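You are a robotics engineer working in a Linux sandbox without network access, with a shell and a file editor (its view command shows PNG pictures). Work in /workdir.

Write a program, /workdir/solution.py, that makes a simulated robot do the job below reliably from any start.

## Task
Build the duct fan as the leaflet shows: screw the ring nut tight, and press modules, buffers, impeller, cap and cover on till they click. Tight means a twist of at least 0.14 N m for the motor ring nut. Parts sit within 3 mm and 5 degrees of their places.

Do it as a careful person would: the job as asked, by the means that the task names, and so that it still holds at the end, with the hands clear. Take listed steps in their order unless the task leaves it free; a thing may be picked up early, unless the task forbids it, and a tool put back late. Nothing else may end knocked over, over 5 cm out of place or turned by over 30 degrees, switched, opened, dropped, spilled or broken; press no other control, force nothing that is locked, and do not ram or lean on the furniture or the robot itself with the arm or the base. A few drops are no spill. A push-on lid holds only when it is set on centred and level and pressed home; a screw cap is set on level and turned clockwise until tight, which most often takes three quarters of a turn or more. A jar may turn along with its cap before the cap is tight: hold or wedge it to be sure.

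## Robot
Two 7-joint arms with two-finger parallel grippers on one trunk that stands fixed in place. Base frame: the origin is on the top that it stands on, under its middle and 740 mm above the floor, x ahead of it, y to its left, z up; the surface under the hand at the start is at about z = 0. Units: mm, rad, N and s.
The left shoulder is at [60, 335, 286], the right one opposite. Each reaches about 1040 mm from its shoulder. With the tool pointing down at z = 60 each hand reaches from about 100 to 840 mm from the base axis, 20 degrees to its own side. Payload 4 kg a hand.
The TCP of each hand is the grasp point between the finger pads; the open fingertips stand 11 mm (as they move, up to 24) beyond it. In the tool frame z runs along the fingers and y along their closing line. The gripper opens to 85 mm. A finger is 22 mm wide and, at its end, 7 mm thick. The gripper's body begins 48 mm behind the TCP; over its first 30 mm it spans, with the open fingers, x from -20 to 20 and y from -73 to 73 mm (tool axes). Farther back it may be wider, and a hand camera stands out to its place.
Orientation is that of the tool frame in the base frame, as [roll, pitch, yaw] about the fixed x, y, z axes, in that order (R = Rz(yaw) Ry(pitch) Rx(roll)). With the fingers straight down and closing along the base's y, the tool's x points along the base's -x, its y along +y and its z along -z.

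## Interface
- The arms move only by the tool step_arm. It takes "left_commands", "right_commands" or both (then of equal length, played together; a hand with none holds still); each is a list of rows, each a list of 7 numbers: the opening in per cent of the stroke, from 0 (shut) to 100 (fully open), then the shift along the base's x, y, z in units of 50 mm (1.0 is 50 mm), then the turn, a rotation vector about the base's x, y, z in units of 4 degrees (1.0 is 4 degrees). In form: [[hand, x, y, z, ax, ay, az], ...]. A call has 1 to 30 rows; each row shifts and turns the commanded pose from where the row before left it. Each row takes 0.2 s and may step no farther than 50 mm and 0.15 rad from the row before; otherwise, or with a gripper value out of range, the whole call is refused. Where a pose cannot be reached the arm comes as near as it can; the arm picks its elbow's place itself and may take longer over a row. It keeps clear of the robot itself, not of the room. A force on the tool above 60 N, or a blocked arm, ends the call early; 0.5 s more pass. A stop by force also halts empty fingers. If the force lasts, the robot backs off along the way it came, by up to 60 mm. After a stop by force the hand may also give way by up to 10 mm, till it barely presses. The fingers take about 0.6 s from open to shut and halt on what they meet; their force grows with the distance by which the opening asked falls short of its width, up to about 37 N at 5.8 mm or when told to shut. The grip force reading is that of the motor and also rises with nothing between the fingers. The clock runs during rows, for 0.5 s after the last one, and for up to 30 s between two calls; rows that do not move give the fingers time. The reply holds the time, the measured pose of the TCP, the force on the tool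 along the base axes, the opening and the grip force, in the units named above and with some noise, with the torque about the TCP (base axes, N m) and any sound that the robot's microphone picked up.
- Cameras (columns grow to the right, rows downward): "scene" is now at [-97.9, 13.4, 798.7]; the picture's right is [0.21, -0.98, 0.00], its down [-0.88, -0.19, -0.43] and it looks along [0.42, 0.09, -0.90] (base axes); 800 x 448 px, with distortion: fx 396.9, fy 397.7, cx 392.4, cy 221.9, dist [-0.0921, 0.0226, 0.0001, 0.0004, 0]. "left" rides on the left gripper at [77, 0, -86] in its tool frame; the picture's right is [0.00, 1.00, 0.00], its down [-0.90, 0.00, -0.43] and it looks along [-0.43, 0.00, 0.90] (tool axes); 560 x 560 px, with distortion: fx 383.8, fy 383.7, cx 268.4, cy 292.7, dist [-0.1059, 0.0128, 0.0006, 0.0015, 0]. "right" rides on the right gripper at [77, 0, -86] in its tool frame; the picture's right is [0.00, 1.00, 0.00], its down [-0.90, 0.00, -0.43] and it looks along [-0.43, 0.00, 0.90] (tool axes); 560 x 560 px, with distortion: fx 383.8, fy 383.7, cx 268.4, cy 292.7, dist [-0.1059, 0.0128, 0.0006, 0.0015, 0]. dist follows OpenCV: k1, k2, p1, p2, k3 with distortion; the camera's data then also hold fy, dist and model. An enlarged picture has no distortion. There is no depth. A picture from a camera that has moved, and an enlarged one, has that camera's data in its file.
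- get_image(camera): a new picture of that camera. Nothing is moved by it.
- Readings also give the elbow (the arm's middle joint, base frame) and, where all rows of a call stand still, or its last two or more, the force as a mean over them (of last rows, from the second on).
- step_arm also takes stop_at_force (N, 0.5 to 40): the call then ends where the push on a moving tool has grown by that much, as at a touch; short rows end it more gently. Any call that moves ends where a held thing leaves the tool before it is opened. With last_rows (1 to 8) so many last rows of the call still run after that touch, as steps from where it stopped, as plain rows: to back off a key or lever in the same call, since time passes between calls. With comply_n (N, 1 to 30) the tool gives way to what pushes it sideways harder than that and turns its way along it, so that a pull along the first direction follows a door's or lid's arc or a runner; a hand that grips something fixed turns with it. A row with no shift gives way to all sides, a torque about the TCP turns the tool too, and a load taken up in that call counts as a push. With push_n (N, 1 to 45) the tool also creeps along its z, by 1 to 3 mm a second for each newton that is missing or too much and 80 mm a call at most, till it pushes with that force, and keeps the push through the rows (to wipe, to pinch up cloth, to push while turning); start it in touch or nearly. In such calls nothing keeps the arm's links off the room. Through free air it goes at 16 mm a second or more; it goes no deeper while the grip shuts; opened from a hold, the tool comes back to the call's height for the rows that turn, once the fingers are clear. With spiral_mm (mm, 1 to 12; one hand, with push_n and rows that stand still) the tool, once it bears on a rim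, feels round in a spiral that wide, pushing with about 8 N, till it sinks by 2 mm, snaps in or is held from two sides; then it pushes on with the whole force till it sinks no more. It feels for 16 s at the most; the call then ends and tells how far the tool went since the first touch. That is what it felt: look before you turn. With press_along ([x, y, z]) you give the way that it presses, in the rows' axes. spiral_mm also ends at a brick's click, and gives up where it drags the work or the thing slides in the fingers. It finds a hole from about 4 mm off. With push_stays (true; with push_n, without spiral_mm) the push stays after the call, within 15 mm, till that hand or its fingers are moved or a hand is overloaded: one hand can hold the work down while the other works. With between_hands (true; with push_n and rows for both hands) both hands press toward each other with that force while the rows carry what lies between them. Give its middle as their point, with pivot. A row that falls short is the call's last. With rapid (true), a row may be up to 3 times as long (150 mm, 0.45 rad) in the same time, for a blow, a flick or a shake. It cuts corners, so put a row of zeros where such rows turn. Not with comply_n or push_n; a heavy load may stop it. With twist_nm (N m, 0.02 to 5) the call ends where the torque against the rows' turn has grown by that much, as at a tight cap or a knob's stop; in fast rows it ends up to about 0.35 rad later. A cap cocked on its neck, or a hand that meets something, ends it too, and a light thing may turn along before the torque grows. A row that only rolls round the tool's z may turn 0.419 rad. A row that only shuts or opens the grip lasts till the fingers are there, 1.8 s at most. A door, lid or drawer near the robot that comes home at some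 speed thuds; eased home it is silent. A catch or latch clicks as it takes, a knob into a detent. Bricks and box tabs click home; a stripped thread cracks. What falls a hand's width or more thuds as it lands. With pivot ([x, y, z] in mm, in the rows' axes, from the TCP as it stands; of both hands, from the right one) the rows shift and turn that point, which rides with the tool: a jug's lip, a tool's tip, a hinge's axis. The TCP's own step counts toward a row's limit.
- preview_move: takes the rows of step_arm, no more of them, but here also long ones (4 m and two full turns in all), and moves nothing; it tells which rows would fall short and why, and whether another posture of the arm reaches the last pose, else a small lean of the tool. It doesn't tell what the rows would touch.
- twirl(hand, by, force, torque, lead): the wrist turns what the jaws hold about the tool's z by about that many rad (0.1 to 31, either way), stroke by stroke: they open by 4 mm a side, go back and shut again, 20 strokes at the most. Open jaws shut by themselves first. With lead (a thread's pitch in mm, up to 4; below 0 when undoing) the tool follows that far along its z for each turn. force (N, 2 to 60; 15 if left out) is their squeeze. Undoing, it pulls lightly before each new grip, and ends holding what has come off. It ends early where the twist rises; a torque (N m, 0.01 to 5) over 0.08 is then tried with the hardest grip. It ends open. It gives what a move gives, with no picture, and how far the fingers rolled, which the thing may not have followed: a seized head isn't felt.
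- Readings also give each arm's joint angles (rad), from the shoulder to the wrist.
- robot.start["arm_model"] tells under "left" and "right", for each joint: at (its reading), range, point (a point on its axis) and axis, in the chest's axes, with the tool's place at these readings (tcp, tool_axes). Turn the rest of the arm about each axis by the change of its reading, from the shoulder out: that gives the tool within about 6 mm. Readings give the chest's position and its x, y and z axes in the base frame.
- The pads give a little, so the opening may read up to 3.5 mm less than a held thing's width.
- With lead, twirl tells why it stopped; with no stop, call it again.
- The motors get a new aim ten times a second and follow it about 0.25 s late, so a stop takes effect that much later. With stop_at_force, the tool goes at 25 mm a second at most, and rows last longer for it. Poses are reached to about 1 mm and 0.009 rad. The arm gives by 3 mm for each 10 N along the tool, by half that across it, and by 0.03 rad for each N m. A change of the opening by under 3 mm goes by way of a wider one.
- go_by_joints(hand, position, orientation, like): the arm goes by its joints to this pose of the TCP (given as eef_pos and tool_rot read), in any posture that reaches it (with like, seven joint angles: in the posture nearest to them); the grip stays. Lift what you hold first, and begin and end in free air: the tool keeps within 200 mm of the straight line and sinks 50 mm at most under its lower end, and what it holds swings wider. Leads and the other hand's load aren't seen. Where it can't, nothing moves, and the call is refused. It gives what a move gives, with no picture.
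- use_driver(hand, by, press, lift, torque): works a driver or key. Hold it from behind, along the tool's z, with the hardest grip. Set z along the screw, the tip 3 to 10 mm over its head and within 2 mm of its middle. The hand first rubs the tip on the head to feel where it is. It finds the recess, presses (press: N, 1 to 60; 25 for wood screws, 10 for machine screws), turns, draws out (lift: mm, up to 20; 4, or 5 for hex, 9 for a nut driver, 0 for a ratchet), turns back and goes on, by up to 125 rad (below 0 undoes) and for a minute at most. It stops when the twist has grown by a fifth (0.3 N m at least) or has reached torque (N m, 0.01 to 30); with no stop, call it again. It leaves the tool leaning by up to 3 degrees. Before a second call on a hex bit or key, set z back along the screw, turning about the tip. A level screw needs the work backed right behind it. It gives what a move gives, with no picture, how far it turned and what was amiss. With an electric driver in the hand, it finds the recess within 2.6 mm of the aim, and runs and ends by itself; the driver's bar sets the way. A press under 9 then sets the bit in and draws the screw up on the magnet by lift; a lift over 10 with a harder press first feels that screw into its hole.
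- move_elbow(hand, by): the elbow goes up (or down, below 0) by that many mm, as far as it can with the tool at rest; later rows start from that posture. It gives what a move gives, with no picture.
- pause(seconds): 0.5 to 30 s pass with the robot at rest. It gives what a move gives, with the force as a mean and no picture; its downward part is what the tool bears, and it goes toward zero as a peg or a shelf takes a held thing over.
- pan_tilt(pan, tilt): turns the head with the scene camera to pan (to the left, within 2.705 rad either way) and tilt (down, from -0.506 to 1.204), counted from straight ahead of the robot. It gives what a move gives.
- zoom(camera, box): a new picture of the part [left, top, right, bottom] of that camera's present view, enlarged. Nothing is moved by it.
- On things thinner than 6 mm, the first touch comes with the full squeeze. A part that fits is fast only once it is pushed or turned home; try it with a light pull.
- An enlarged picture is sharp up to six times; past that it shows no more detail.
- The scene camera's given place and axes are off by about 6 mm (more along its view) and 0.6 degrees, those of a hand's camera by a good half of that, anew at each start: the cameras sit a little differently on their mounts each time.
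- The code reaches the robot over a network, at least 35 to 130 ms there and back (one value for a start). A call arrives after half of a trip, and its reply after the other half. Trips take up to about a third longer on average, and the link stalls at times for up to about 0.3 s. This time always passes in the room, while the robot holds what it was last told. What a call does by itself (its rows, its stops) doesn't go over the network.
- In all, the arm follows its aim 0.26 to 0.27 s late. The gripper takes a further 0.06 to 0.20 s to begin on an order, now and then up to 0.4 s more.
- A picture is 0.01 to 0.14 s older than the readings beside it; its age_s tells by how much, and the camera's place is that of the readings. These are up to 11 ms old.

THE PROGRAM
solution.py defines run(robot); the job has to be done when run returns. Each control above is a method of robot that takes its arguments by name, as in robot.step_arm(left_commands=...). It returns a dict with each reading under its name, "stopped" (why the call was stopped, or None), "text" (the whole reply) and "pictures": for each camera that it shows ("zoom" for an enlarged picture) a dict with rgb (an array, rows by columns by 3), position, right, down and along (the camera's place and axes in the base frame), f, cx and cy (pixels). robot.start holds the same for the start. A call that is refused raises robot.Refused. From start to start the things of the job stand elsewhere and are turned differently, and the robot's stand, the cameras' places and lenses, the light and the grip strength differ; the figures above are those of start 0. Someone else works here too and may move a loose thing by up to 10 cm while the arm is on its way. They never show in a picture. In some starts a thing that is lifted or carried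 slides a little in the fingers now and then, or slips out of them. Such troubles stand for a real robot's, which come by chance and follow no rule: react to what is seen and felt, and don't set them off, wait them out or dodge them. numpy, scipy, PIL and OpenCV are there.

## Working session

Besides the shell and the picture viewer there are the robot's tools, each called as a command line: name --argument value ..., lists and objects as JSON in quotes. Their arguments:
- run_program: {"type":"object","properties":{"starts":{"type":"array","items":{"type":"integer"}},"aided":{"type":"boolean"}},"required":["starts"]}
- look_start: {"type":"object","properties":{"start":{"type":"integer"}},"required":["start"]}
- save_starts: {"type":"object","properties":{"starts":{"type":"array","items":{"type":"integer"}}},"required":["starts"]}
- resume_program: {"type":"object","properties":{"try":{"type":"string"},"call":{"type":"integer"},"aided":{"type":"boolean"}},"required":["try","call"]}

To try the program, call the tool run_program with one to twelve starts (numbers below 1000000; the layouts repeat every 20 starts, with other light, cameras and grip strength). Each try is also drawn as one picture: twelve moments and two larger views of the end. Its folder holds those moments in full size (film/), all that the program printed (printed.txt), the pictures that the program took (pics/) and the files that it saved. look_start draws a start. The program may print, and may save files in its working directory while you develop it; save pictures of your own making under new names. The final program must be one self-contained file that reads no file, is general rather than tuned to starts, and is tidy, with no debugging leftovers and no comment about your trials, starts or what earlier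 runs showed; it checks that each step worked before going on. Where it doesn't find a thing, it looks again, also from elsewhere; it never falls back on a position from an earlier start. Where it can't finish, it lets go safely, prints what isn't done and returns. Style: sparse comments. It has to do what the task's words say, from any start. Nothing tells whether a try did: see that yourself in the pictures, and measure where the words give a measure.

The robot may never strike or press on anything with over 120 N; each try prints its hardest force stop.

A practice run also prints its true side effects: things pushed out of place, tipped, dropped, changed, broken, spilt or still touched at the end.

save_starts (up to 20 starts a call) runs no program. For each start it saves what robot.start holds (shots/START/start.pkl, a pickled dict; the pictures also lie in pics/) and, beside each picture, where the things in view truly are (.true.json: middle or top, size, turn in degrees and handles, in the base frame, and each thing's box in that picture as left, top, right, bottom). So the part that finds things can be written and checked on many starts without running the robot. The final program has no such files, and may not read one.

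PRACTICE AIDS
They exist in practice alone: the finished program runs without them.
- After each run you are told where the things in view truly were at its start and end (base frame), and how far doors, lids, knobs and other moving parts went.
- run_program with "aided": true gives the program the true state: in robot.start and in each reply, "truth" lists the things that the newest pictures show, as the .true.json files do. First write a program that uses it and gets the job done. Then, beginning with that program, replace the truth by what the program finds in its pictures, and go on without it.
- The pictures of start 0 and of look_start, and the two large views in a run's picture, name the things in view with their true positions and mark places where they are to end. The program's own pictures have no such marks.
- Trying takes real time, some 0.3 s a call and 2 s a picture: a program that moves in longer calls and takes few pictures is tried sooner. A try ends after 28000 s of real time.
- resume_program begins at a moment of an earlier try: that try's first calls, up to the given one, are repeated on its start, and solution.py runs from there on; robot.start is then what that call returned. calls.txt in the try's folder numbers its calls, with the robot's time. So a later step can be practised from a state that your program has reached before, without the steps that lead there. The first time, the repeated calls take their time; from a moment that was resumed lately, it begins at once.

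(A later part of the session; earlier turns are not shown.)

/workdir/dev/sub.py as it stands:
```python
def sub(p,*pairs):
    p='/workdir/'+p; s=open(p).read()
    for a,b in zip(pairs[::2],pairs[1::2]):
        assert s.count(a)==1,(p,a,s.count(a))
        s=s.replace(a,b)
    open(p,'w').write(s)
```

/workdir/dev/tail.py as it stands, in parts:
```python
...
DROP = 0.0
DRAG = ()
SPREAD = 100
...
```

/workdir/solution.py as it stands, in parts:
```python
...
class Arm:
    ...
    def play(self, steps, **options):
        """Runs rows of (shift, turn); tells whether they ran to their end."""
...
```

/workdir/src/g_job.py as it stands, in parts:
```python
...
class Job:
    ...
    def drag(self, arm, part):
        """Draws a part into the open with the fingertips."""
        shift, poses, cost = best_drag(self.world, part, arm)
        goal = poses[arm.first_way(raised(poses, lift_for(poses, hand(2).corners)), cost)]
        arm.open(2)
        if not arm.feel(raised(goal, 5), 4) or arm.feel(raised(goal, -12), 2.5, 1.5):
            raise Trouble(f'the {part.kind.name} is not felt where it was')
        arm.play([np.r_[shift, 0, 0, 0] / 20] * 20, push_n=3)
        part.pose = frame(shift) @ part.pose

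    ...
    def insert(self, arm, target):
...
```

```bash
cd /workdir; grep -A8 -E '\] DRAG' runs/045_start173/log.txt | grep -E 'DRAG|step_arm' | cut -c1-260 | head -70
```

```text
[  60 t= 150.1 cpu=   52] DRAG motor mid [ 172.19 -254.63   43.71] lean 15.5 err [ 0.19  0.37 -0.29] true tilt 16
[  62 t= 157.5 cpu=   53]     step_arm left {'rows': '1 open 2 d [0. 0. 0.] r [0. 0. 0.]'} -> pos [ 171.8 -254.3  139.8] F [-1.6  1.1 -0.2] Tz 0.03 open 2.7 q3/7 -0.012 -0.332  
[  63 t= 159.6 cpu=   53]     step_arm left {'stop_at_force': 4, 'rows': '7 open 2 d [  0.     0.   -27.69] r [-0.  0. -0.]'} -> pos [ 172.  -255.   111.1] F [-0.7 -0.2  0.1] Tz -0.01 open 2.7 q3/7 -0.014 -0.333  
[  64 t= 161.6 cpu=   53]     step_arm left {'stop_at_force': 2.5, 'rows': '12 open 2 d [  0.   0. -17.] r [ 0. -0. -0.]'} -> pos [ 172.3 -254.1  105.2] F [ 0.  -0.6 -1.3] Tz 0.02 open 2.7 q3/7 -0.014 -0.333 STOP  7 (left hand): touch 
[  65 t= 166.2 cpu=   53]     step_arm left {'push_n': 3, 'rows': '20 open 2 d [11.65 43.47  0.  ] r [0. 0. 0.]'} -> pos [ 184.7 -210.7   80.6] F [ 0.4  0.6 -0.2] Tz -0.01 open 2.7 q3/7 -0.021 -0.302  
[  66 t= 167.5 cpu=   53]     step_arm left {'rows': '3 open 2 d [ 0.    0.   58.52] r [-0.  0.  0.]'} -> pos [ 182.5 -209.8  139.5] F [-0.1  0.5 -0.3] Tz 0.01 open 2.7 q3/7 -0.026 -0.305  
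[ 124 t= 269.2 cpu=   64] DRAG ring nut mid [451.89 103.45  15.6 ] lean 0.0 err [-0.11  0.45 -0.4 ] true tilt 0
[ 126 t= 276.5 cpu=   65]     step_arm left {'rows': '1 open 2 d [0. 0. 0.] r [0. 0. 0.]'} -> pos [452.4 103.1 139.3] F [ 0.4 -0.3 -1. ] Tz 0.02 open 2.0 q3/7 0.007 -0.513  
[ 127 t= 281.6 cpu=   65]     step_arm left {'stop_at_force': 4, 'rows': '22 open 2 d [  0.    0.  -87.8] r [-0.  0.  0.]'} -> pos [452.5 103.5  50.9] F [-0.3  0.1  0.1] Tz 0.02 open 2.0 q3/7 0.007 -0.511  
[ 128 t= 283.2 cpu=   65]     step_arm left {'stop_at_force': 2.5, 'rows': '12 open 2 d [  0.   0. -17.] r [0. 0. 0.]'} -> pos [452.1 103.8  46.2] F [ 0.   0.8 -0.1] Tz 0.02 open 2.0 q3/7 0.007 -0.511 STOP  5 (left hand): touch 
[ 129 t= 287.9 cpu=   65]     step_arm left {'push_n': 3, 'rows': '20 open 2 d [ 38.97 -22.5    0.  ] r [0. 0. 0.]'} -> pos [490.2  82.   45.8] F [-0.9  0.1  1.4] Tz 0.01 open 0.0 q3/7 0.009 -0.51  
[ 130 t= 288.9 cpu=   65]     step_arm left {'rows': '5 open 2 d [ 0.    0.   93.19] r [0. 0. 0.]'} -> pos [490.3  81.6  47.6] F [0.1 0.6 0.4] Tz 0.02 open 1.9 q3/7 0.009 -0.51 STOP  2 (left hand): the held thing left the tool 
[ 177 t= 472.5 cpu=   71] DRAG terminal block mid [ 547.13 -306.22   20.4 ] lean 0.0 err [ 0.13 -0.22 -0.6 ] true tilt 0
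[ 179 t= 476.9 cpu=   72]     step_arm right {'rows': '1 open 2 d [0. 0. 0.] r [0. 0. 0.]'} -> pos [ 547.4 -306.   138.9] F [-0.4  0.3 -0.6] Tz -0.04 open 2.8 q3/7 -0.005 0.473  
[ 180 t= 481.5 cpu=   72]     step_arm right {'stop_at_force': 4, 'rows': '20 open 2 d [  0.    0.  -78.2] r [ 0.  0. -0.]'} -> pos [ 547.4 -306.3   60. ] F [ 0.7  0.5 -0.9] Tz -0.01 open 2.8 q3/7 -0.007 0.473  
[ 181 t= 483.3 cpu=   72]     step_arm right {'stop_at_force': 2.5, 'rows': '12 open 2 d [  0.   0. -17.] r [ 0.  0. -0.]'} -> pos [ 547.2 -306.4   55.9] F [-0.5 -1.   1. ] Tz 0.03 open 2.8 q3/7 -0.007 0.471 STOP  6 (right hand): touch 
[ 182 t= 488.0 cpu=   72]     step_arm right {'push_n': 3, 'rows': '20 open 2 d [45.  0.  0.] r [0. 0. 0.]'} -> pos [ 590.6 -306.2   48.4] F [ 0.1 -0.3 -0.8] Tz 0.0 open 2.0 q3/7 -0.005 0.476  
[ 183 t= 489.7 cpu=   72]     step_arm right {'rows': '5 open 2 d [ 0.    0.   90.68] r [-0.  0. -0.]'} -> pos [ 589.7 -306.5  139.5] F [-0.3 -0.3  0.1] Tz -0.01 open 2.0 q3/7 -0.01 0.473  
[ 217 t= 546.5 cpu=   78] DRAG humidity module mid [204.08  -7.51  20.35] lean 0.0 err [ 0.08  0.49 -0.65] true tilt 0
[ 219 t= 551.0 cpu=   79]     step_arm left {'rows': '1 open 2 d [0. 0. 0.] r [0. 0. 0.]'} -> pos [198.2  -7.2 139.1] F [0.6 0.4 0.4] Tz 0.01 open 2.3 q3/7 -0.026 1.951  
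[ 220 t= 555.7 cpu=   79]     step_arm left {'stop_at_force': 4, 'rows': '20 open 2 d [  0.    0.  -78.3] r [0. 0. 0.]'} -> pos [198.7  -7.6  60.4] F [-0.4 -0.6  0.2] Tz 0.01 open 2.3 q3/7 -0.035 1.927  
[ 221 t= 557.5 cpu=   79]     step_arm left {'stop_at_force': 2.5, 'rows': '12 open 2 d [  0.   0. -17.] r [0. 0. 0.]'} -> pos [198.6  -7.5  56.1] F [0.3 0.6 0.9] Tz -0.01 open 2.3 q3/7 -0.037 1.923 STOP  6 (left hand): touch 
[ 222 t= 562.2 cpu=   79]     step_arm left {'push_n': 3, 'rows': '20 open 2 d [-45.   0.   0.] r [0. 0. 0.]'} -> pos [153.9  -7.3  43.8] F [ 0.3  0.9 -0.7] Tz -0.03 open 2.3 q3/7 -0.03 1.805  
[ 223 t= 563.8 cpu=   79]     step_arm left {'rows': '5 open 2 d [ 0.   0.  95.3] r [-0. -0. -0.]'} -> pos [153.5  -5.2 139.3] F [ 0.  -0.8 -0.2] Tz -0.02 open 2.3 q3/7 -0.077 1.808  
[ 387 t= 922.5 cpu=  138] DRAG timer module mid [ 262.49 -342.     20.35] lean 0.0 err [ 0.49 -0.   -0.65] true tilt 0
[ 389 t= 927.1 cpu=  139]     step_arm right {'rows': '1 open 2 d [0. 0. 0.] r [0. 0. 0.]'} -> pos [ 266.6 -342.   140.9] F [ 0.4  0.1 -0.3] Tz 0.02 open 1.7 q3/7 -0.04 -2.066  
[ 390 t= 931.9 cpu=  139]     step_arm right {'stop_at_force': 4, 'rows': '21 open 2 d [  0.     0.   -80.53] r [ 0. -0. -0.]'} -> pos [ 266.6 -341.9   61.7] F [ 0.5 -0.3  0.3] Tz 0.04 open 1.7 q3/7 0.023 -2.044  
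[ 391 t= 933.5 cpu=  139]     step_arm right {'stop_at_force': 2.5, 'rows': '12 open 2 d [  0.   0. -17.] r [ 0. -0.  0.]'} -> pos [ 267.  -342.1   57.3] F [-0.2 -0.2  0. ] Tz -0.02 open 1.7 q3/7 0.024 -2.042 STOP  5 (right hand): touch 
[ 392 t= 938.2 cpu=  139]     step_arm right {'push_n': 3, 'rows': '20 open 2 d [43.47 11.65  0.  ] r [0. 0. 0.]'} -> pos [ 309.4 -329.7   49.1] F [ 0.3  0.3 -0.3] Tz 0.01 open 1.7 q3/7 0.026 -2.068  
[ 393 t= 939.8 cpu=  139]     step_arm right {'rows': '5 open 2 d [ 0.    0.   91.85] r [-0.  0.  0.]'} -> pos [ 310.7 -330.5  140.6] F [ 0.1  0.2 -0.5] Tz 0.0 open 1.7 q3/7 0.049 -2.073  
[ 453 t=1050.9 cpu=  145] DRAG rubber buffer mid [ 476.45 -132.26   16.9 ] lean 0.0 err [ 0.45 -0.26 -0.1 ] true tilt 0
[ 455 t=1059.2 cpu=  146]     step_arm right {'stop_at_force': 4, 'rows': '22 open 2 d [  0.    0.  -85.2] r [0. 0. 0.]'} -> pos [ 477.4 -132.8   53.2] F [ 0.5  0.6 -0.6] Tz -0.01 open 1.7 q3/7 0.009 -2.011  
[ 456 t=1060.9 cpu=  146]     step_arm right {'stop_at_force': 2.5, 'rows': '12 open 2 d [  0.   0. -17.] r [ 0. -0. -0.]'} -> pos [ 476.6 -133.7   49. ] F [0.1 1.  0.5] Tz 0.02 open 1.7 q3/7 0.009 -2.007 STOP  5 (right hand): touch 
[ 457 t=1065.5 cpu=  146]     step_arm right {'push_n': 3, 'rows': '20 open 2 d [43.47 11.65  0.  ] r [0. 0. 0.]'} -> pos [ 520.6 -121.3   35.9] F [ 0.6  0.3 -0.6] Tz 0.01 open 1.7 q3/7 0.016 -1.988  
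[ 458 t=1067.2 cpu=  146]     step_arm right {'rows': '5 open 2 d [  0.    0.  103.2] r [ 0.  0. -0.]'} -> pos [ 520.8 -121.4  140.5] F [-0.5 -0.2  0.2] Tz 0.0 open 1.7 q3/7 0.033 -1.981  
[ 600 t=1295.8 cpu=  163] DRAG impeller mid [ 443.41 -404.18   21.05] lean 0.0 err [ 0.41 -0.18  0.05] true tilt 0
[ 602 t=1300.9 cpu=  164]     step_arm right {'rows': '1 open 2 d [0. 0. 0.] r [0. 0. 0.]'} -> pos [ 443.4 -404.6  139.3] F [0.5 0.3 0.6] Tz -0.03 open 1.5 q3/7 -0.002 0.71  
[ 603 t=1305.6 cpu=  164]     step_arm right {'stop_at_force': 4, 'rows': '20 open 2 d [  0.    0.  -76.9] r [ 0.  0. -0.]'} -> pos [ 442.6 -403.2   62.3] F [-0.3 -0.5 -0.3] Tz 0.02 open 1.5 q3/7 -0.003 0.703  
[ 604 t=1307.6 cpu=  164]     step_arm right {'stop_at_force': 2.5, 'rows': '12 open 2 d [  0.   0. -17.] r [ 0.  0. -0.]'} -> pos [ 442.8 -404.3   57.1] F [0.1 1.3 0. ] Tz 0.03 open 1.5 q3/7 -0.003 0.705 STOP  7 (right hand): touch 
[ 605 t=1312.2 cpu=  164]     step_arm right {'push_n': 3, 'rows': '20 open 2 d [45.  0.  0.] r [0. 0. 0.]'} -> pos [ 487.  -404.7   56.7] F [-1.1 -1.4  3.6] Tz 0.01 open 1.5 q3/7 -0.002 0.688  
[ 606 t=1313.8 cpu=  164]     step_arm right {'rows': '4 open 2 d [ 0.    0.   82.43] r [ 0. -0.  0.]'} -> pos [ 485.7 -405.4  138.5] F [-0.5 -0.8 -0.1] Tz -0.01 open 1.5 q3/7 -0.009 0.689  
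[ 640 t=1371.0 cpu=  169] DRAG shaft cap mid [239.27 148.17  16.  ] lean 0.0 err [ 0.27  0.17 -1.  ] true tilt 0
[ 642 t=1374.9 cpu=  170]     step_arm left {'rows': '1 open 2 d [0. 0. 0.] r [0. 0. 0.]'} -> pos [243.7 154.6 139.9] F [0.2 0.3 0.5] Tz -0.01 open 1.5 q3/7 0.005 -2.084  
[ 643 t=1380.2 cpu=  170]     step_arm left {'stop_at_force': 4, 'rows': '23 open 2 d [  0.     0.   -88.48] r [-0. -0. -0.]'} -> pos [243.1 153.5  51.1] F [-0.3 -0.3 -0.3] Tz 0.0 open 1.5 q3/7 -0.024 -2.004  
[ 644 t=1381.7 cpu=  170]     step_arm left {'stop_at_force': 2.5, 'rows': '12 open 2 d [  0.   0. -17.] r [-0.  0. -0.]'} -> pos [243.5 154.4  49. ] F [-0.7  0.3 -0.9] Tz 0.0 open 1.5 q3/7 -0.026 -1.998 STOP  4 (left hand): touch 
[ 645 t=1386.3 cpu=  170]     step_arm left {'push_n': 3, 'rows': '20 open 2 d [ 0. 45.  0.] r [0. 0. 0.]'} -> pos [242.7 197.7  39.7] F [ 1.4 -0.9 -0.5] Tz 0.01 open 1.5 q3/7 -0.03 -1.876  
[ 646 t=1388.0 cpu=  170]     step_arm left {'rows': '5 open 2 d [  0.     0.   100.52] r [-0.  0.  0.]'} -> pos [242.9 198.2 141.8] F [1.1 0.2 0.2] Tz 0.02 open 1.5 q3/7 0.038 -1.965  
```

```bash
cd /workdir; export OMP_NUM_THREADS=1
python3 - <<'E'
import sys
sys.path.insert(0,'dev')
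from sub import sub
sub('src/g_job.py', "        arm.play([np.r_[shift, 0, 0, 0] / 20] * 20, push_n=3)\n", "        arm.play(np.outer([0] * 8 + [0.05] * 20, np.r_[shift, 0, 0, 0]), push_n=6)\n")
E
dev/build.sh; sed -i "s/^DRAG = ()/DRAG = ('ring nut','terminal block','humidity module','timer module','rubber buffer','impeller','shaft cap')/" solution.py; grep -n '^DRAG\|^DROP' solution.py
```

```text
1852:DROP = 0.0
1853:DRAG = ('ring nut','terminal block','humidity module','timer module','rubber buffer','impeller','shaft cap')
```

run_program --starts '[173,175,176]' --aided true

```text
start 173: the program ran to its end; ended at 1555 s after 752 calls; force stops 0; side effects: none; picture: runs/046_start173/film.png
truly, at the start (base frame, mm): fan motor middle [172.0, -255.0, 44.0], turned 77.0 degrees; air guide ring middle [475.0, 195.0, 28.0], turned -90.0 degrees; motor ring nut middle [452.0, 103.0, 16.0], turned -177.0 degrees; timer module middle [262.0, -342.0, 21.0], turned 143.0 degrees; humidity module middle [204.0, -8.0, 21.0], turned 23.0 degrees; terminal block middle [547.0, -306.0, 21.0], turned 144.0 degrees; rubber buffer middle [476.0, -132.0, 17.0], turned -145.0 degrees; rubber buffer middle [424.0, -95.0, 17.0], turned 74.0 degrees; rubber buffer middle [199.0, -336.0, 17.0], turned -45.0 degrees; rubber buffer middle [353.0, -361.0, 17.0], turned 162.0 degrees; fan impeller middle [443.0, -404.0, 21.0], turned 88.0 degrees; shaft cap middle [239.0, 148.0, 17.0], turned -63.0 degrees; fan grille cover middle [324.0, 409.0, 45.0], turned 69.0 degrees; duct fan leaflet middle [673.0, 4.0, 133.0], turned -91.0 degrees; fan housing middle [325.0, 25.0, 44.0], turned -90.0 degrees; duct fan work board middle [375.0, 25.0, 34.0],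 turned -90.0 degrees
truly, at the end (base frame, mm): air guide ring middle [324.0, 26.0, 87.0], turned -136.0 degrees; motor ring nut middle [325.0, 25.0, 72.0], turned 63.0 degrees; timer module middle [325.0, 92.0, 80.0], turned 90.0 degrees; humidity module middle [324.0, -42.0, 80.0], turned -90.0 degrees; terminal block middle [392.0, 25.0, 80.0], turned -90.0 degrees; rubber buffer middle [259.0, 91.0, 76.0], turned -96.0 degrees; rubber buffer middle [258.0, -41.0, 76.0], turned -175.0 degrees; fan impeller middle [325.0, 25.0, 92.0], turned -158.0 degrees; fan grille cover middle [325.0, 25.0, 104.0], turned 0.0 degrees
The fan is built.
calls 752 pics 121 cpu 202 MB 394

start 175: the program ran to its end; ended at 821 s after 865 calls; force stops 0; side effects: vent buffer2 is still touched; picture: runs/046_start175/film.png
truly, at the start (base frame, mm): fan motor middle [68.0, -79.0, 40.0], turned 172.0 degrees; air guide ring middle [440.0, 145.0, 28.0], turned -174.0 degrees; motor ring nut middle [249.0, -255.0, 16.0], turned 10.0 degrees; timer module middle [266.0, -378.0, 21.0], turned 167.0 degrees; humidity module middle [322.0, -512.0, 21.0], turned -21.0 degrees; terminal block middle [539.0, -493.0, 12.0], turned -24.0 degrees; rubber buffer middle [404.0, -532.0, 17.0], turned 36.0 degrees; rubber buffer middle [212.0, -361.0, 17.0], turned -21.0 degrees; rubber buffer middle [312.0, -350.0, 17.0], turned 129.0 degrees; fan impeller middle [424.0, -340.0, 21.0], turned -131.0 degrees; shaft cap middle [488.0, -121.0, 17.0], turned 124.0 degrees; fan grille cover middle [157.0, 154.0, 45.0], turned 67.0 degrees; duct fan leaflet middle [627.0, -161.0, 133.0], turned -91.0 degrees; fan housing middle [275.0, -125.0, 44.0], turned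 -90.0 degrees; duct fan work board middle [325.0, -125.0, 34.0], turned -90.0 degrees
truly, at the end (base frame, mm): fan motor middle [274.0, -125.0, 72.0], turned 157.0 degrees; air guide ring middle [440.0, 145.0, 28.0], turned -174.0 degrees; motor ring nut middle [275.0, -125.0, 72.0], turned -105.0 degrees; timer module middle [274.0, -58.0, 80.0], turned -90.0 degrees; humidity module middle [275.0, -192.0, 80.0], turned 91.0 degrees; terminal block middle [342.0, -125.0, 80.0], turned 90.0 degrees; rubber buffer middle [404.0, -532.0, 17.0], turned 36.0 degrees; rubber buffer middle [212.0, -361.0, 17.0], turned -21.0 degrees; rubber buffer middle [172.0, -515.0, 123.0], turned 91.0 degrees; rubber buffer middle [312.0, -350.0, 17.0], turned 129.0 degrees; fan impeller middle [424.0, -340.0, 21.0], turned -132.0 degrees; shaft cap middle [488.0, -121.0, 17.0], turned 124.0 degrees; fan grille cover middle [157.0, 154.0, 45.0], turned 67.0 degrees; fan housing middle [275.0, -125.0, 44.0], turned -90.0 degrees; duct fan work board middle [325.0, -125.0, 34.0], turned -90.0 degrees
Stopped: the rubber buffer could not be fitted.
Not fitted: rubber buffer, impeller, shaft cap, air guide ring, cover
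calls 865 pics 49 cpu 78 MB 335

start 176: the program ran to its end; ended at 1140 s after 588 calls; force stops 0; side effects: none; picture: runs/046_start176/film.png
truly, at the start (base frame, mm): fan motor middle [506.0, -47.0, 49.0], turned -134.0 degrees; air guide ring middle [505.0, 278.0, 28.0], turned -87.0 degrees; motor ring nut middle [490.0, -340.0, 16.0], turned 49.0 degrees; timer module middle [328.0, -169.0, 21.0], turned 125.0 degrees; humidity module middle [566.0, -360.0, 17.0], turned -124.0 degrees; terminal block middle [482.0, -421.0, 21.0], turned 84.0 degrees; rubber buffer middle [241.0, -249.0, 17.0], turned 136.0 degrees; rubber buffer middle [250.0, -411.0, 17.0], turned 17.0 degrees; rubber buffer middle [374.0, -365.0, 17.0], turned 6.0 degrees; rubber buffer middle [427.0, -405.0, 17.0], turned 35.0 degrees; fan impeller middle [465.0, -198.0, 21.0], turned -115.0 degrees; shaft cap middle [303.0, 186.0, 17.0], turned 19.0 degrees; fan grille cover middle [326.0, 434.0, 45.0], turned 165.0 degrees; fan housing middle [325.0, 25.0, 44.0], turned -90.0 degrees; duct fan work board middle [375.0, 25.0, 34.0], turned -90.0 degrees; duct fan leaflet middle [670.0, 25.0, 133.0], turned -90.0 degrees
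truly, at the end (base frame, mm): fan motor middle [324.0, 24.0, 72.0], turned -104.0 degrees; air guide ring middle [324.0, 24.0, 87.0], turned -83.0 degrees; motor ring nut middle [324.0, 24.0, 72.0], turned 52.0 degrees; timer module middle [324.0, 91.0, 80.0], turned 90.0 degrees; humidity module middle [324.0, -43.0, 80.0], turned -90.0 degrees; terminal block middle [391.0, 24.0, 80.0], turned 90.0 degrees; rubber buffer middle [390.0, -42.0, 76.0], turned 143.0 degrees; rubber buffer middle [258.0, -42.0, 76.0], turned 32.0 degrees; fan impeller middle [324.0, 24.0, 92.0], turned -115.0 degrees; shaft cap middle [324.0, 24.0, 112.0], turned -11.0 degrees; fan grille cover middle [324.0, 24.0, 104.0], turned 90.0 degrees
The fan is built.
calls 588 pics 106 cpu 107 MB 347
```

```bash
cd /workdir; for s in 173 175 176; do echo == $s; grep -E '= dragged|drag TROUBLE|PRINT' runs/046_start$s/log.txt | cut -c1-200; done; grep -n 'DRAG rubber' runs/046_start175/log.txt
```

```text
== 173
[  88 t= 208.0 cpu=   59] PRINT Trying again: the motor is no longer where it was.
[ 145 t= 329.2 cpu=   89] = dragged ring nut mid [490.71  80.75  15.6 ] lean 0.0 err [14.71 -8.25 -0.4 ] true tilt 0
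[ 145 t= 329.2 cpu=   89] PRINT Trying again: dragged on purpose.
[ 146 t= 330.3 cpu=   89] PRINT Trying again: the hand was stopped on its way up.
[ 191 t= 501.7 cpu=   94] = dragged terminal block mid [ 592.15 -306.19   20.4 ] lean 0.0 err [28.15 -2.19  2.4 ] true tilt 23
[ 191 t= 501.7 cpu=   94] PRINT Trying again: dragged on purpose.
[ 233 t= 582.5 cpu=  101] = dragged humidity module mid [158.78  -7.45  20.35] lean 0.0 err [-17.22   4.55  10.35] true tilt 97
[ 233 t= 582.5 cpu=  101] PRINT Trying again: dragged on purpose.
[ 289 t= 728.1 cpu=  128] PRINT Trying again: the part is not between the fingers.
[ 377 t= 901.2 cpu=  152] = dragged timer module mid [ 306.17 -330.23   20.35] lean 0.0 err [12.17 -1.23 -0.65] true tilt 3
[ 377 t= 901.2 cpu=  152] PRINT Trying again: dragged on purpose.
[ 442 t=1027.1 cpu=  159] = dragged rubber buffer mid [ 520.12 -120.59   16.9 ] lean 0.0 err [44.12 11.41 -0.1 ] true tilt 0
[ 442 t=1027.1 cpu=  159] PRINT Trying again: dragged on purpose.
[ 583 t=1275.9 cpu=  177] = dragged impeller mid [ 488.39 -404.11   21.05] lean 0.0 err [32.39 -0.11 -0.95] true tilt 2
[ 583 t=1275.9 cpu=  177] PRINT Trying again: dragged on purpose.
[ 602 t=1304.2 cpu=  179] PRINT Trying again: the part is not between the fingers.
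[ 657 t=1397.9 cpu=  190] = dragged shaft cap mid [239.16 193.37  16.  ] lean 0.0 err [ 2.16  4.37 -1.  ] true tilt 0
[ 657 t=1397.9 cpu=  190] PRINT Trying again: dragged on purpose.
[ 752 t=1555.1 cpu=  202] PRINT The fan is built.
== 175
[ 112 t= 219.6 cpu=   35] drag TROUBLE the right arm cannot get there
[ 118 t= 245.1 cpu=   36] = dragged ring nut mid [ 217.6  -287.06   15.6 ] lean 0.0 err [-8.4  -4.06 -0.4 ] true tilt 0
[ 118 t= 245.1 cpu=   36] PRINT Trying again: dragged on purpose.
[ 119 t= 246.2 cpu=   36] PRINT Trying again: the hand was stopped on its way up.
[ 166 t= 438.7 cpu=   40] = dragged terminal block mid [ 584.98 -493.74   11.4 ] lean 0.0 err [ 3.98 -0.74  0.4 ] true tilt 0
[ 166 t= 438.7 cpu=   40] PRINT Trying again: dragged on purpose.
[ 209 t= 521.6 cpu=   44] = dragged humidity module mid [ 354.2  -480.46   20.35] lean 0.0 err [ 3.2  -1.46 -0.65] true tilt 4
[ 209 t= 521.6 cpu=   44] PRINT Trying again: dragged on purpose.
[ 248 t= 588.0 cpu=   49] = dragged timer module mid [ 266.48 -423.     20.35] lean 0.0 err [ 1.48 -2.   -0.65] true tilt 1
[ 248 t= 588.0 cpu=   49] PRINT Trying again: dragged on purpose.
[ 308 t= 700.1 cpu=   55] = dragged rubber buffer mid [ 200.55 -516.97   16.9 ] lean 0.0 err [29.55 -2.97 -0.1 ] true tilt 90
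[ 308 t= 700.1 cpu=   55] PRINT Trying again: dragged on purpose.
[ 361 t= 728.8 cpu=   58] PRINT Trying again: the right arm cannot get there.
[ 397 t= 728.8 cpu=   60] PRINT Trying again: the right arm cannot get there.
[ 433 t= 728.8 cpu=   61] PRINT Trying again: the right arm cannot get there.
[ 469 t= 728.8 cpu=   63] PRINT Trying again: the right arm cannot get there.
[ 505 t= 728.8 cpu=   64] PRINT Trying again: the right arm cannot get there.
[ 541 t= 728.8 cpu=   66] PRINT Trying again: the right arm cannot get there.
[ 577 t= 728.8 cpu=   67] PRINT Trying again: the right arm cannot get there.
[ 613 t= 728.8 cpu=   68] PRINT Trying again: the right arm cannot get there.
[ 649 t= 728.8 cpu=   70] PRINT Trying again: the right arm cannot get there.
[ 685 t= 728.8 cpu=   71] PRINT Trying again: the right arm cannot get there.
[ 721 t= 728.8 cpu=   73] PRINT Trying again: the right arm cannot get there.
[ 757 t= 728.8 cpu=   74] PRINT Trying again: the right arm cannot get there.
[ 757 t= 728.8 cpu=   74] PRINT Stopped: the rubber buffer could not be fitted.
[ 793 t= 728.8 cpu=   75] PRINT While withdrawing: the right arm cannot get there.
[ 829 t= 728.8 cpu=   77] PRINT While withdrawing: the right arm cannot get there.
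[ 865 t= 728.8 cpu=   78] PRINT While withdrawing: the right arm cannot get there.
[ 865 t= 728.8 cpu=   78] PRINT Not fitted: rubber buffer, impeller, shaft cap, air guide ring, cover
== 176
[  90 t= 183.2 cpu=   33] = dragged ring nut mid [ 450.72 -317.67   15.6 ] lean 0.0 err [-13.28   7.33  -0.4 ] true tilt 0
[  90 t= 183.2 cpu=   33] PRINT Trying again: dragged on purpose.
[  91 t= 184.2 cpu=   33] PRINT Trying again: the hand was stopped on its way up.
[ 135 t= 361.6 cpu=   37] = dragged terminal block mid [ 481.82 -466.19   20.4 ] lean 0.0 err [ -0.18 -27.19  -0.6 ] true tilt 39
[ 135 t= 361.6 cpu=   37] PRINT Trying again: dragged on purpose.
[ 175 t= 433.9 cpu=   47] = dragged humidity module mid [ 611.01 -360.57   17.14] lean 21.5 err [1.01 2.43 6.14] true tilt 0
[ 175 t= 433.9 cpu=   47] PRINT Trying again: dragged on purpose.
[ 214 t= 497.9 cpu=   51] = dragged timer module mid [ 366.58 -146.61   20.35] lean 0.0 err [29.58 16.39 -9.65] true tilt 29
[ 214 t= 497.9 cpu=   51] PRINT Trying again: dragged on purpose.
[ 261 t= 603.4 cpu=   65] = dragged rubber buffer mid [ 285.72 -249.05   16.9 ] lean 0.0 err [28.72 -2.05 -0.1 ] true tilt 90
[ 261 t= 603.4 cpu=   65] PRINT Trying again: dragged on purpose.
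[ 405 t= 846.8 cpu=   84] PRINT Trying again: the rubber buffer is no longer where it was.
[ 458 t= 923.9 cpu=   91] = dragged impeller mid [ 476.43 -154.85   21.05] lean 0.0 err [0.43 1.15 0.05] true tilt 0
[ 458 t= 923.9 cpu=   91] PRINT Trying again: dragged on purpose.
[ 498 t= 994.3 cpu=   97] = dragged shaft cap mid [348.19 185.95  16.  ] lean 0.0 err [33.19 -0.05 -1.  ] true tilt 0
[ 498 t= 994.3 cpu=   97] PRINT Trying again: dragged on purpose.
[ 588 t=1139.9 cpu=  107] PRINT The fan is built.
460:[ 303 t= 682.8 cpu=   54] DRAG rubber buffer mid [ 155.55 -516.97   16.9 ] lean 0.0 err [ 0.55  0.03 -0.1 ] true tilt 0
```

```bash
cd /workdir; sed -n 455,520p runs/046_start175/log.txt | cut -c1-330
```

```text
[ 300 t= 678.1 cpu=   54]     zoom {'camera': 'right', 'box': [327, 134, 464, 271]}
[ 301 t= 681.6 cpu=   54]     go_by_joints right {'hand': 'right', 'position': '[ 122. -505.  138.]'} -> pos [ 122.4 -505.1  138.2] F [ 0.6 -0.7 -0.1] Tz 0.03 open 26.0 q3/7 0.017 1.346  
[ 302 t= 682.8 cpu=   54]     pause {'seconds': 0.5}
[ 303 t= 682.8 cpu=   54]     zoom {'camera': 'right', 'box': [328, 139, 460, 271]}
[ 303 t= 682.8 cpu=   54] = inspected True right rubber buffer sup 0.76 clo 0.73 ev 121 d046_inspect_rubber_buffer mid [ 155.55 -516.97   16.9 ] lean 0.0 err [ 0.55  0.03 -0.1 ] true tilt 0
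[ 303 t= 682.8 cpu=   54] DRAG rubber buffer mid [ 155.55 -516.97   16.9 ] lean 0.0 err [ 0.55  0.03 -0.1 ] true tilt 0
[ 304 t= 686.0 cpu=   55]     go_by_joints right {'hand': 'right', 'position': '[ 158. -520.  141.]'} -> pos [ 158.3 -520.   140.8] F [-0.2  0.9  0.5] Tz -0.02 open 26.0 q3/7 -0.003 1.515  
[ 305 t= 687.3 cpu=   55]     step_arm right {'rows': '1 open 2 d [0. 0. 0.] r [0. 0. 0.]'} -> pos [ 158.2 -520.   140.7] F [ 1.1 -0.2  0.7] Tz -0.03 open 2.0 q3/7 -0.003 1.515  
[ 306 t= 692.4 cpu=   55]     step_arm right {'stop_at_force': 4, 'rows': '22 open 2 d [  0.     0.   -87.12] r [-0. -0.  0.]'} -> pos [ 158.2 -520.    53. ] F [-0.1 -0.2 -0.3] Tz -0.03 open 2.0 q3/7 0.016 1.478  
[ 307 t= 693.8 cpu=   55]     step_arm right {'stop_at_force': 2.5, 'rows': '12 open 2 d [  0.   0. -17.] r [ 0. -0.  0.]'} -> pos [ 158.6 -519.9   49.8] F [ 0.5 -0.5 -0.1] Tz 0.0 open 2.0 q3/7 0.017 1.477 STOP  4 (right hand): touch 
[ 308 t= 700.1 cpu=   55]     step_arm right {'push_n': 6, 'rows': '28 open 2 d [45.  0.  0.] r [0. 0. 0.]'} -> pos [ 200.2 -517.4   34.2] F [-0.4 -0.5  1. ] Tz 0.0 open 2.0 q3/7 -0.005 1.381  
[ 308 t= 700.1 cpu=   55] = dragged rubber buffer mid [ 200.55 -516.97   16.9 ] lean 0.0 err [29.55 -2.97 -0.1 ] true tilt 90
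[ 308 t= 700.1 cpu=   55] PRINT Trying again: dragged on purpose.
[ 309 t= 701.8 cpu=   55]     step_arm right {'rows': '5 open 2 d [  0.     0.   106.39] r [-0.  0. -0.]'} -> pos [ 201.4 -516.5  139.1] F [0.4 0.  0.4] Tz 0.03 open 2.0 q3/7 -0.03 1.398  
[ 309 t= 701.8 cpu=   55] INSPECT rubber buffer
[ 310 t= 703.7 cpu=   55]     go_by_joints right {'hand': 'right', 'position': '[ 166. -522.  138.]'} -> pos [ 166.4 -521.6  138.3] F [-1.2  0.3  0.5] Tz 0.01 open 2.0 q3/7 0.024 1.412  
[ 311 t= 704.9 cpu=   55]     pause {'seconds': 0.5}
[ 312 t= 704.9 cpu=   55]     zoom {'camera': 'right', 'box': [325, 134, 462, 271]}
[ 313 t= 708.2 cpu=   55]     go_by_joints right {'hand': 'right', 'position': '[ 222. -544.  138.]'} -> pos [ 222.4 -543.8  138. ] F [ 1.1 -0.4 -0.1] Tz -0.03 open 2.0 q3/7 -0.014 2.063  
[ 314 t= 709.3 cpu=   55]     pause {'seconds': 0.5}
[ 315 t= 709.3 cpu=   55]     zoom {'camera': 'right', 'box': [326, 136, 463, 273]}
[ 315 t= 709.3 cpu=   56] = inspected True right rubber buffer sup 0.70 clo 0.66 ev 87 d047_inspect_rubber_buffer mid [ 171.83 -514.44   17.92] lean 90.0 err [ 0.83 -0.44  0.92] true tilt 90
[ 315 t= 709.3 cpu=   56] best_grasp 0.6 s
[ 316 t= 712.0 cpu=   56]     step_arm right {'rows': '1 open 34 d [0. 0. 0.] r [0. 0. 0.]'} -> pos [ 222.1 -543.8  138. ] F [-0.1 -0.8 -0.1] Tz -0.02 open 34.1 q3/7 -0.014 2.063  
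[ 317 t= 717.8 cpu=   56]     go_by_joints right {'hand': 'right', 'position': '[ 187. -514.  140.]'} -> pos [ 187.3 -514.3  140.6] F [-0.5 -0.3  0.7] Tz 0.0 open 34.1 q3/7 0.021 0.37  
[ 318 t= 717.8 cpu=   56]     preview right every row is in reach
[ 318 t= 717.8 cpu=   56] TAKE rubber buffer right cost 12.5 width 18 opening 34 tool lean 30 held lean 60 [-10.39  -0.    29.05]
[ 319 t= 722.4 cpu=   56]     step_arm right {'stop_at_force': 5, 'rows': '19 open 34 d [  0.     0.   -72.52] r [0. 0. 0.]'} -> pos [ 186.5 -515.    68.6] F [-0.6 -0.2  0. ] Tz 0.02 open 34.1 q3/7 0.051 0.283  
[ 320 t= 722.4 cpu=   56]     zoom {'camera': 'right', 'box': [217, 237, 310, 330]}
[ 321 t= 723.6 cpu=   56]     step_arm right {'rows': '2 open 34 d [-0.    0.08 -0.  ] r [ 0.   -0.   -0.33]'} -> pos [ 187.4 -513.9   68.5] F [-0.4 -0.4 -0.7] Tz 0.0 open 34.1 q3/7 0.049 0.281  
[ 322 t= 725.9 cpu=   56]     step_arm right {'stop_at_force': 4, 'rows': '8 open 34 d [  0.   0. -30.] r [-0.  0. -0.]'} -> pos [ 187.5 -514.3   37. ] F [ 0.1  0.  -0.1] Tz 0.01 open 34.1 q3/7 0.066 0.244  
[ 323 t= 727.2 cpu=   56]     step_arm right {'rows': '1 open 0 d [0. 0. 0.] r [0. 0. 0.]'} -> pos [ 187.3 -514.3   36.9] F [1.  0.9 0.8] Tz 0.02 open 16.2 q3/7 0.066 0.244  
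[ 323 t= 727.2 cpu=   56] = taken sup 0.63 clo 0.53 ev 47 d048_take_rubber_buffer
[ 324 t= 728.8 cpu=   56]     step_arm right {'rows': '5 open 0 d [  0.     0.   105.98] r [-0. -0.  0.]'} -> pos [ 187.8 -513.9  142.4] F [ 0.2 -0.3 -0.1] Tz -0.01 open 16.2 q3/7 0.03 0.374  
[ 324 t= 728.8 cpu=   56] MEASURE_LOAD 
[ 325 t= 728.8 cpu=   56]     zoom {'camera': 'right', 'box': [212, 300, 321, 409]}
[ 325 t= 728.8 cpu=   57] = load rubber buffer sup 0.51 clo 0.25 ev 19 d049_load_rubber_buffer in tool [-11.8    0.2   28.12] 60.0 alt 0.51/0.74 [-2.19 -0.06  2.53] 1.9 mid [ 172.02 -514.81  123.67] lean 90.1 err [0.02 0.19 0.67] true tilt 90
[ 325 t= 728.8 cpu=   57] PUT_ASIDE 
[ 326 t= 728.8 cpu=   57]    REFUSED go_by_joints {'hand': 'right', 'position': '[ 416. -656.  139.]'} go_by_joints was refused: it found no way there; nothing moved
[ 327 t= 728.8 cpu=   57]    REFUSED go_by_joints {'hand': 'right', 'position': '[ 386. -656.  139.]'} go_by_joints was refused: it found no way there; nothing moved
[ 328 t= 728.8 cpu=   58]    REFUSED go_by_joints {'hand': 'right', 'position': '[ 416. -626.  139.]'} go_by_joints was refused: it found no way there; nothing moved
[ 329 t= 728.8 cpu=   58]    REFUSED go_by_joints {'hand': 'right', 'position': '[ 356. -656.  139.]'} go_by_joints was refused: it found no way there; nothing moved
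[ 330 t= 728.8 cpu=   58]    REFUSED go_by_joints {'hand': 'right', 'position': '[ 356. -626.  139.]'} go_by_joints was refused: it found no way there; nothing moved
[ 331 t= 728.8 cpu=   58]    REFUSED go_by_joints {'hand': 'right', 'position': '[ 326. -656.  139.]'} go_by_joints was refused: it found no way there; nothing moved
[ 332 t= 728.8 cpu=   58]    REFUSED go_by_joints {'hand': 'right', 'position': '[ 328. -665.  139.]'} go_by_joints was refused: it found no way there; nothing moved
[ 333 t= 728.8 cpu=   58]    REFUSED go_by_joints {'hand': 'right', 'position': '[ 446. -656.  139.]'} go_by_joints was refused: it found no way there; nothing moved
[ 334 t= 728.8 cpu=   58]    REFUSED go_by_joints {'hand': 'right', 'position': '[ 298. -665.  139.]'} go_by_joints was refused: it found no way there; nothing moved
[ 335 t= 728.8 cpu=   58]    REFUSED go_by_joints {'hand': 'right', 'position': '[ 326. -626.  139.]'} go_by_joints was refused: it found no way there; nothing moved
[ 336 t= 728.8 cpu=   58]    REFUSED go_by_joints {'hand': 'right', 'position': '[ 520. -556.  139.]'} go_by_joints was refused: it found no way there; nothing moved
[ 337 t= 728.8 cpu=   58]    REFUSED go_by_joints {'hand': 'right', 'position': '[ 296. -656.  139.]'} go_by_joints was refused: it found no way there; nothing moved
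[ 338 t= 728.8 cpu=   58]    REFUSED go_by_joints {'hand': 'right', 'position': '[ 416. -656.  139.]'} go_by_joints was refused: it found no way there; nothing moved
[ 339 t= 728.8 cpu=   58]    REFUSED go_by_joints {'hand': 'right', 'position': '[ 386. -656.  139.]'} go_by_joints was refused: it found no way there; nothing moved
[ 340 t= 728.8 cpu=   58]    REFUSED go_by_joints {'hand': 'right', 'position': '[ 416. -626.  139.]'} go_by_joints was refused: it found no way there; nothing moved
[ 341 t= 728.8 cpu=   58]    REFUSED go_by_joints {'hand': 'right', 'position': '[ 356. -656.  139.]'} go_by_joints was refused: it found no way there; nothing moved
[ 342 t= 728.8 cpu=   58]    REFUSED go_by_joints {'hand': 'right', 'position': '[ 356. -626.  139.]'} go_by_joints was refused: it found no way there; nothing moved
[ 343 t= 728.8 cpu=   58]    REFUSED go_by_joints {'hand': 'right', 'position': '[ 326. -656.  139.]'} go_by_joints was refused: it found no way there; nothing moved
[ 344 t= 728.8 cpu=   58]    REFUSED go_by_joints {'hand': 'right', 'position': '[ 328. -665.  139.]'} go_by_joints was refused: it found no way there; nothing moved
[ 345 t= 728.8 cpu=   58]    REFUSED go_by_joints {'hand': 'right', 'position': '[ 446. -656.  139.]'} go_by_joints was refused: it found no way there; nothing moved
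[ 346 t= 728.8 cpu=   58]    REFUSED go_by_joints {'hand': 'right', 'position': '[ 298. -665.  139.]'} go_by_joints was refused: it found no way there; nothing moved
[ 347 t= 728.8 cpu=   58]    REFUSED go_by_joints {'hand': 'right', 'position': '[ 326. -626.  139.]'} go_by_joints was refused: it found no way there; nothing moved
[ 348 t= 728.8 cpu=   58]    REFUSED go_by_joints {'hand': 'right', 'position': '[ 520. -556.  139.]'} go_by_joints was refused: it found no way there; nothing moved
[ 349 t= 728.8 cpu=   58]    REFUSED go_by_joints {'hand': 'right', 'position': '[ 296. -656.  139.]'} go_by_joints was refused: it found no way there; nothing moved
[ 350 t= 728.8 cpu=   58]    REFUSED go_by_joints {'hand': 'right', 'position': '[ 416. -656.  139.]'} go_by_joints was refused: it found no way there; nothing moved
[ 351 t= 728.8 cpu=   58]    REFUSED go_by_joints {'hand': 'right', 'position': '[ 386. -656.  139.]'} go_by_joints was refused: it found no way there; nothing moved
[ 352 t= 728.8 cpu=   58]    REFUSED go_by_joints {'hand': 'right', 'position': '[ 416. -626.  139.]'} go_by_joints was refused: it found no way there; nothing moved
[ 353 t= 728.8 cpu=   58]    REFUSED go_by_joints {'hand': 'right', 'position': '[ 356. -656.  139.]'} go_by_joints was refused: it found no way there; nothing moved
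```

View /workdir/runs/046_start175/film.png

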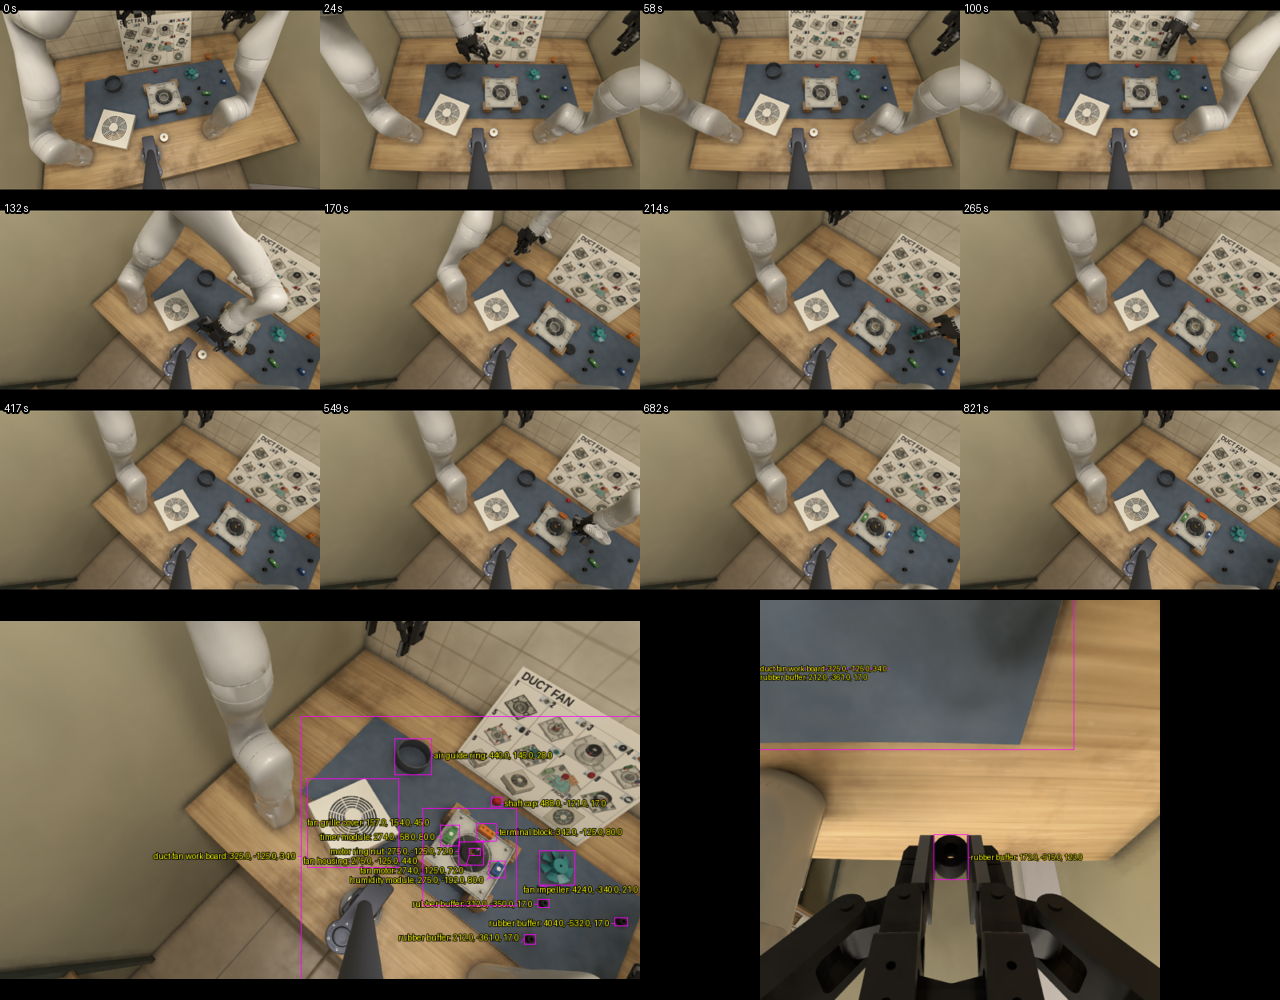

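```bash
cd /workdir; for f in runs/0[34]*/log.txt; do n=$(grep -c REFUSED $f); [ $n -gt 0 ] && echo $f $n $(grep REFUSED $f | sed 's/.*refused: //' | sort | uniq -c | tr '\n' ' '); done; sed -n 322,328p runs/046_start175/calls.txt | cut -c1-600; cat dev/plan_all.py | head -60
```

```text
runs/034_start41/log.txt 1 1 it found no way there; nothing moved
runs/035_start103/log.txt 1 1 it found no way there; nothing moved
runs/035_start106/log.txt 3 3 it found no way there; nothing moved
runs/035_start107/log.txt 1 1 it found no way there; nothing moved
runs/036_start114/log.txt 66 66 it found no way there; nothing moved
runs/036_start41/log.txt 1 1 it found no way there; nothing moved
runs/040_start127/log.txt 2 2 it found no way there; nothing moved
runs/041_start128/log.txt 1 1 it found no way there; nothing moved
runs/041_start143/log.txt 1 1 it found no way there; nothing moved
runs/041_start146/log.txt 3 3 it found no way there; nothing moved
runs/045_start174/log.txt 4 4 it found no way there; nothing moved
runs/046_start175/log.txt 540 540 it found no way there; nothing moved
322 725.9 s step_arm
323 727.2 s step_arm
324 728.8 s step_arm
325 729.0 s zoom
import sys; sys.path.insert(0,'/workdir/dev')
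from tplan import *
import re
def truth_of(n):
    """all things seen in any saved start of the layout"""
    T=[]
    for m in n%20,60+n%20,80+n%20:
        for f in glob.glob(f'/workdir/shots/{m}/pics/*.true.json'):
            t=json.load(open(f)); t=t if isinstance(t,list) else t['things']
            T+=[x for x in t if 'centre' in x and not any(length(np.subtract(x['centre'],y['centre']))<8 and x['name'][:6]==y['name'][:6] for y in T)]
    return T
def fill(w,T):
    for k in ORDER:
        for t in T:
            if t['name'].startswith(N.get(k.name,k.name)) and 'work' not in t['name']:
                c=np.array(t['centre'],float); turn=about(Z,(t.get('yaw',0)+90*(k in (TIMER,HUMIDITY)))*DEG)@about(X,np.pi/2*(t.get('tilt',0)>60))
                w.loose.append(Part(k,resting(k.shape,turn,np.r_[c[:2],floor_at(w.bench,c[None])])))
def job_of(n):
    w,T=world_of(n); j=Job.__new__(Job); j.world=w; j.link=w.link; r=w.link.robot
    r.st.update(text='',stopped=None); r.pause=r.preview_move=lambda **k: r.st
    for a in w.arms:
        def play(steps,a=a,**k):
            way=np.sum(steps,0); aim=frame(place(a.aim)+way[:3],way[3:])@frame(turn=rotation_of(a.aim))
            q=a.chain.follow(a.read('joint angles')[None],aim[None])[0][0]
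            r.st.update({a.side+'_eef_pos':place(aim),a.side+'_tool_rot':Rotation.from_matrix(aim[:3,:3]).as_euler('xyz'),a.side+'_joint angles':q,a.side+'_opening':a.load.width if a.load else a.asked}); w.link.state.update(r.st); a.pose=a.aim=aim; return True
        a.play=play
    w.remeasure=lambda arm: None; w.confirm=lambda p: True
    w.locate=lambda kind: [p for p in w.loose if p.kind is kind][-1]
    for a in w.arms: a.park()
    return j,w
def run_plan(n,rng=None):
    j,w=job_of(n); fill(w,truth_of(n)); out=[]
    for kind in ORDER:
        while any(p.kind is kind for p in w.loose):
            failed=[]; note=''
            if rng is not None:
                p=w.locate(kind)
                for _ in range(30):
                    pose=frame(np.r_[rng.uniform(-75,75,2),0])@p.pose; m=carry(pose,kind.shape.middle)[0]; pose=resting(kind.shape,pose,np.r_[m[:2],floor_at(w.bench,m[None])])
                    if 70<m[0]<620 and abs(m[1]-place(w.bench)[1])<560 and gap(kind.shape,pose[None],w.scenery([p])+w.tall(w.arms[0])[1:]+[a.body()[0] for a in w.arms])[0]>20: p.pose=pose; break
            m0=w.locate(kind).middle
            for step in range(8):
                try:
                    part,g=j.choose(kind,failed); a=g.arm; note+='s'*int(length(rotation_of(inv(part.pose)@g.pose@g.held)) % np.pi>0.1 and length(rotation_of(inv(part.pose)@g.pose@g.held))<1)
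                    a.glide(g.pose); w.loose.remove(part); a.load=Part(part.kind,g.held,g.width); a.open(0); a.rise()
                    if part.kind is kind and aligned(kind,g.held,g.width):
                        try:
                            tg,poses,cost=seatings(a,kind,g.held); i=a.first_way(raised(poses,max(kind.entry+15,128)-place(tg)[0,2]),cost)
                            a.glide(poses[i]); a.load=None; a.open(g.width+8); a.rise(); w.fitted.append(Part(kind,tg[i])); break
                        except Blocked: note+='b'
                    note+='r' if part.kind is kind else 'n'
                    poses,cost=resting_places(a); goal=poses[a.first_way(raised(poses,lift_for(poses,a.outline())),cost)]; a.glide(goal)
                    p=j.release(a); p.pose=w.settled(p.kind,p.pose); a.rise()
                except Trouble as e:
                    note+=f'[{str(e)[:18]}]'
                    if any(a.load for a in w.arms):
                        for a in w.arms: a.load=None
                        note+='!!HELD'; break
                    if 'no way' in str(e) and note.count('no way')>1: w.loose.remove(w.locate(kind)); break
            else: note+='!!FAIL'; w.loose.remove(w.locate(kind))
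```

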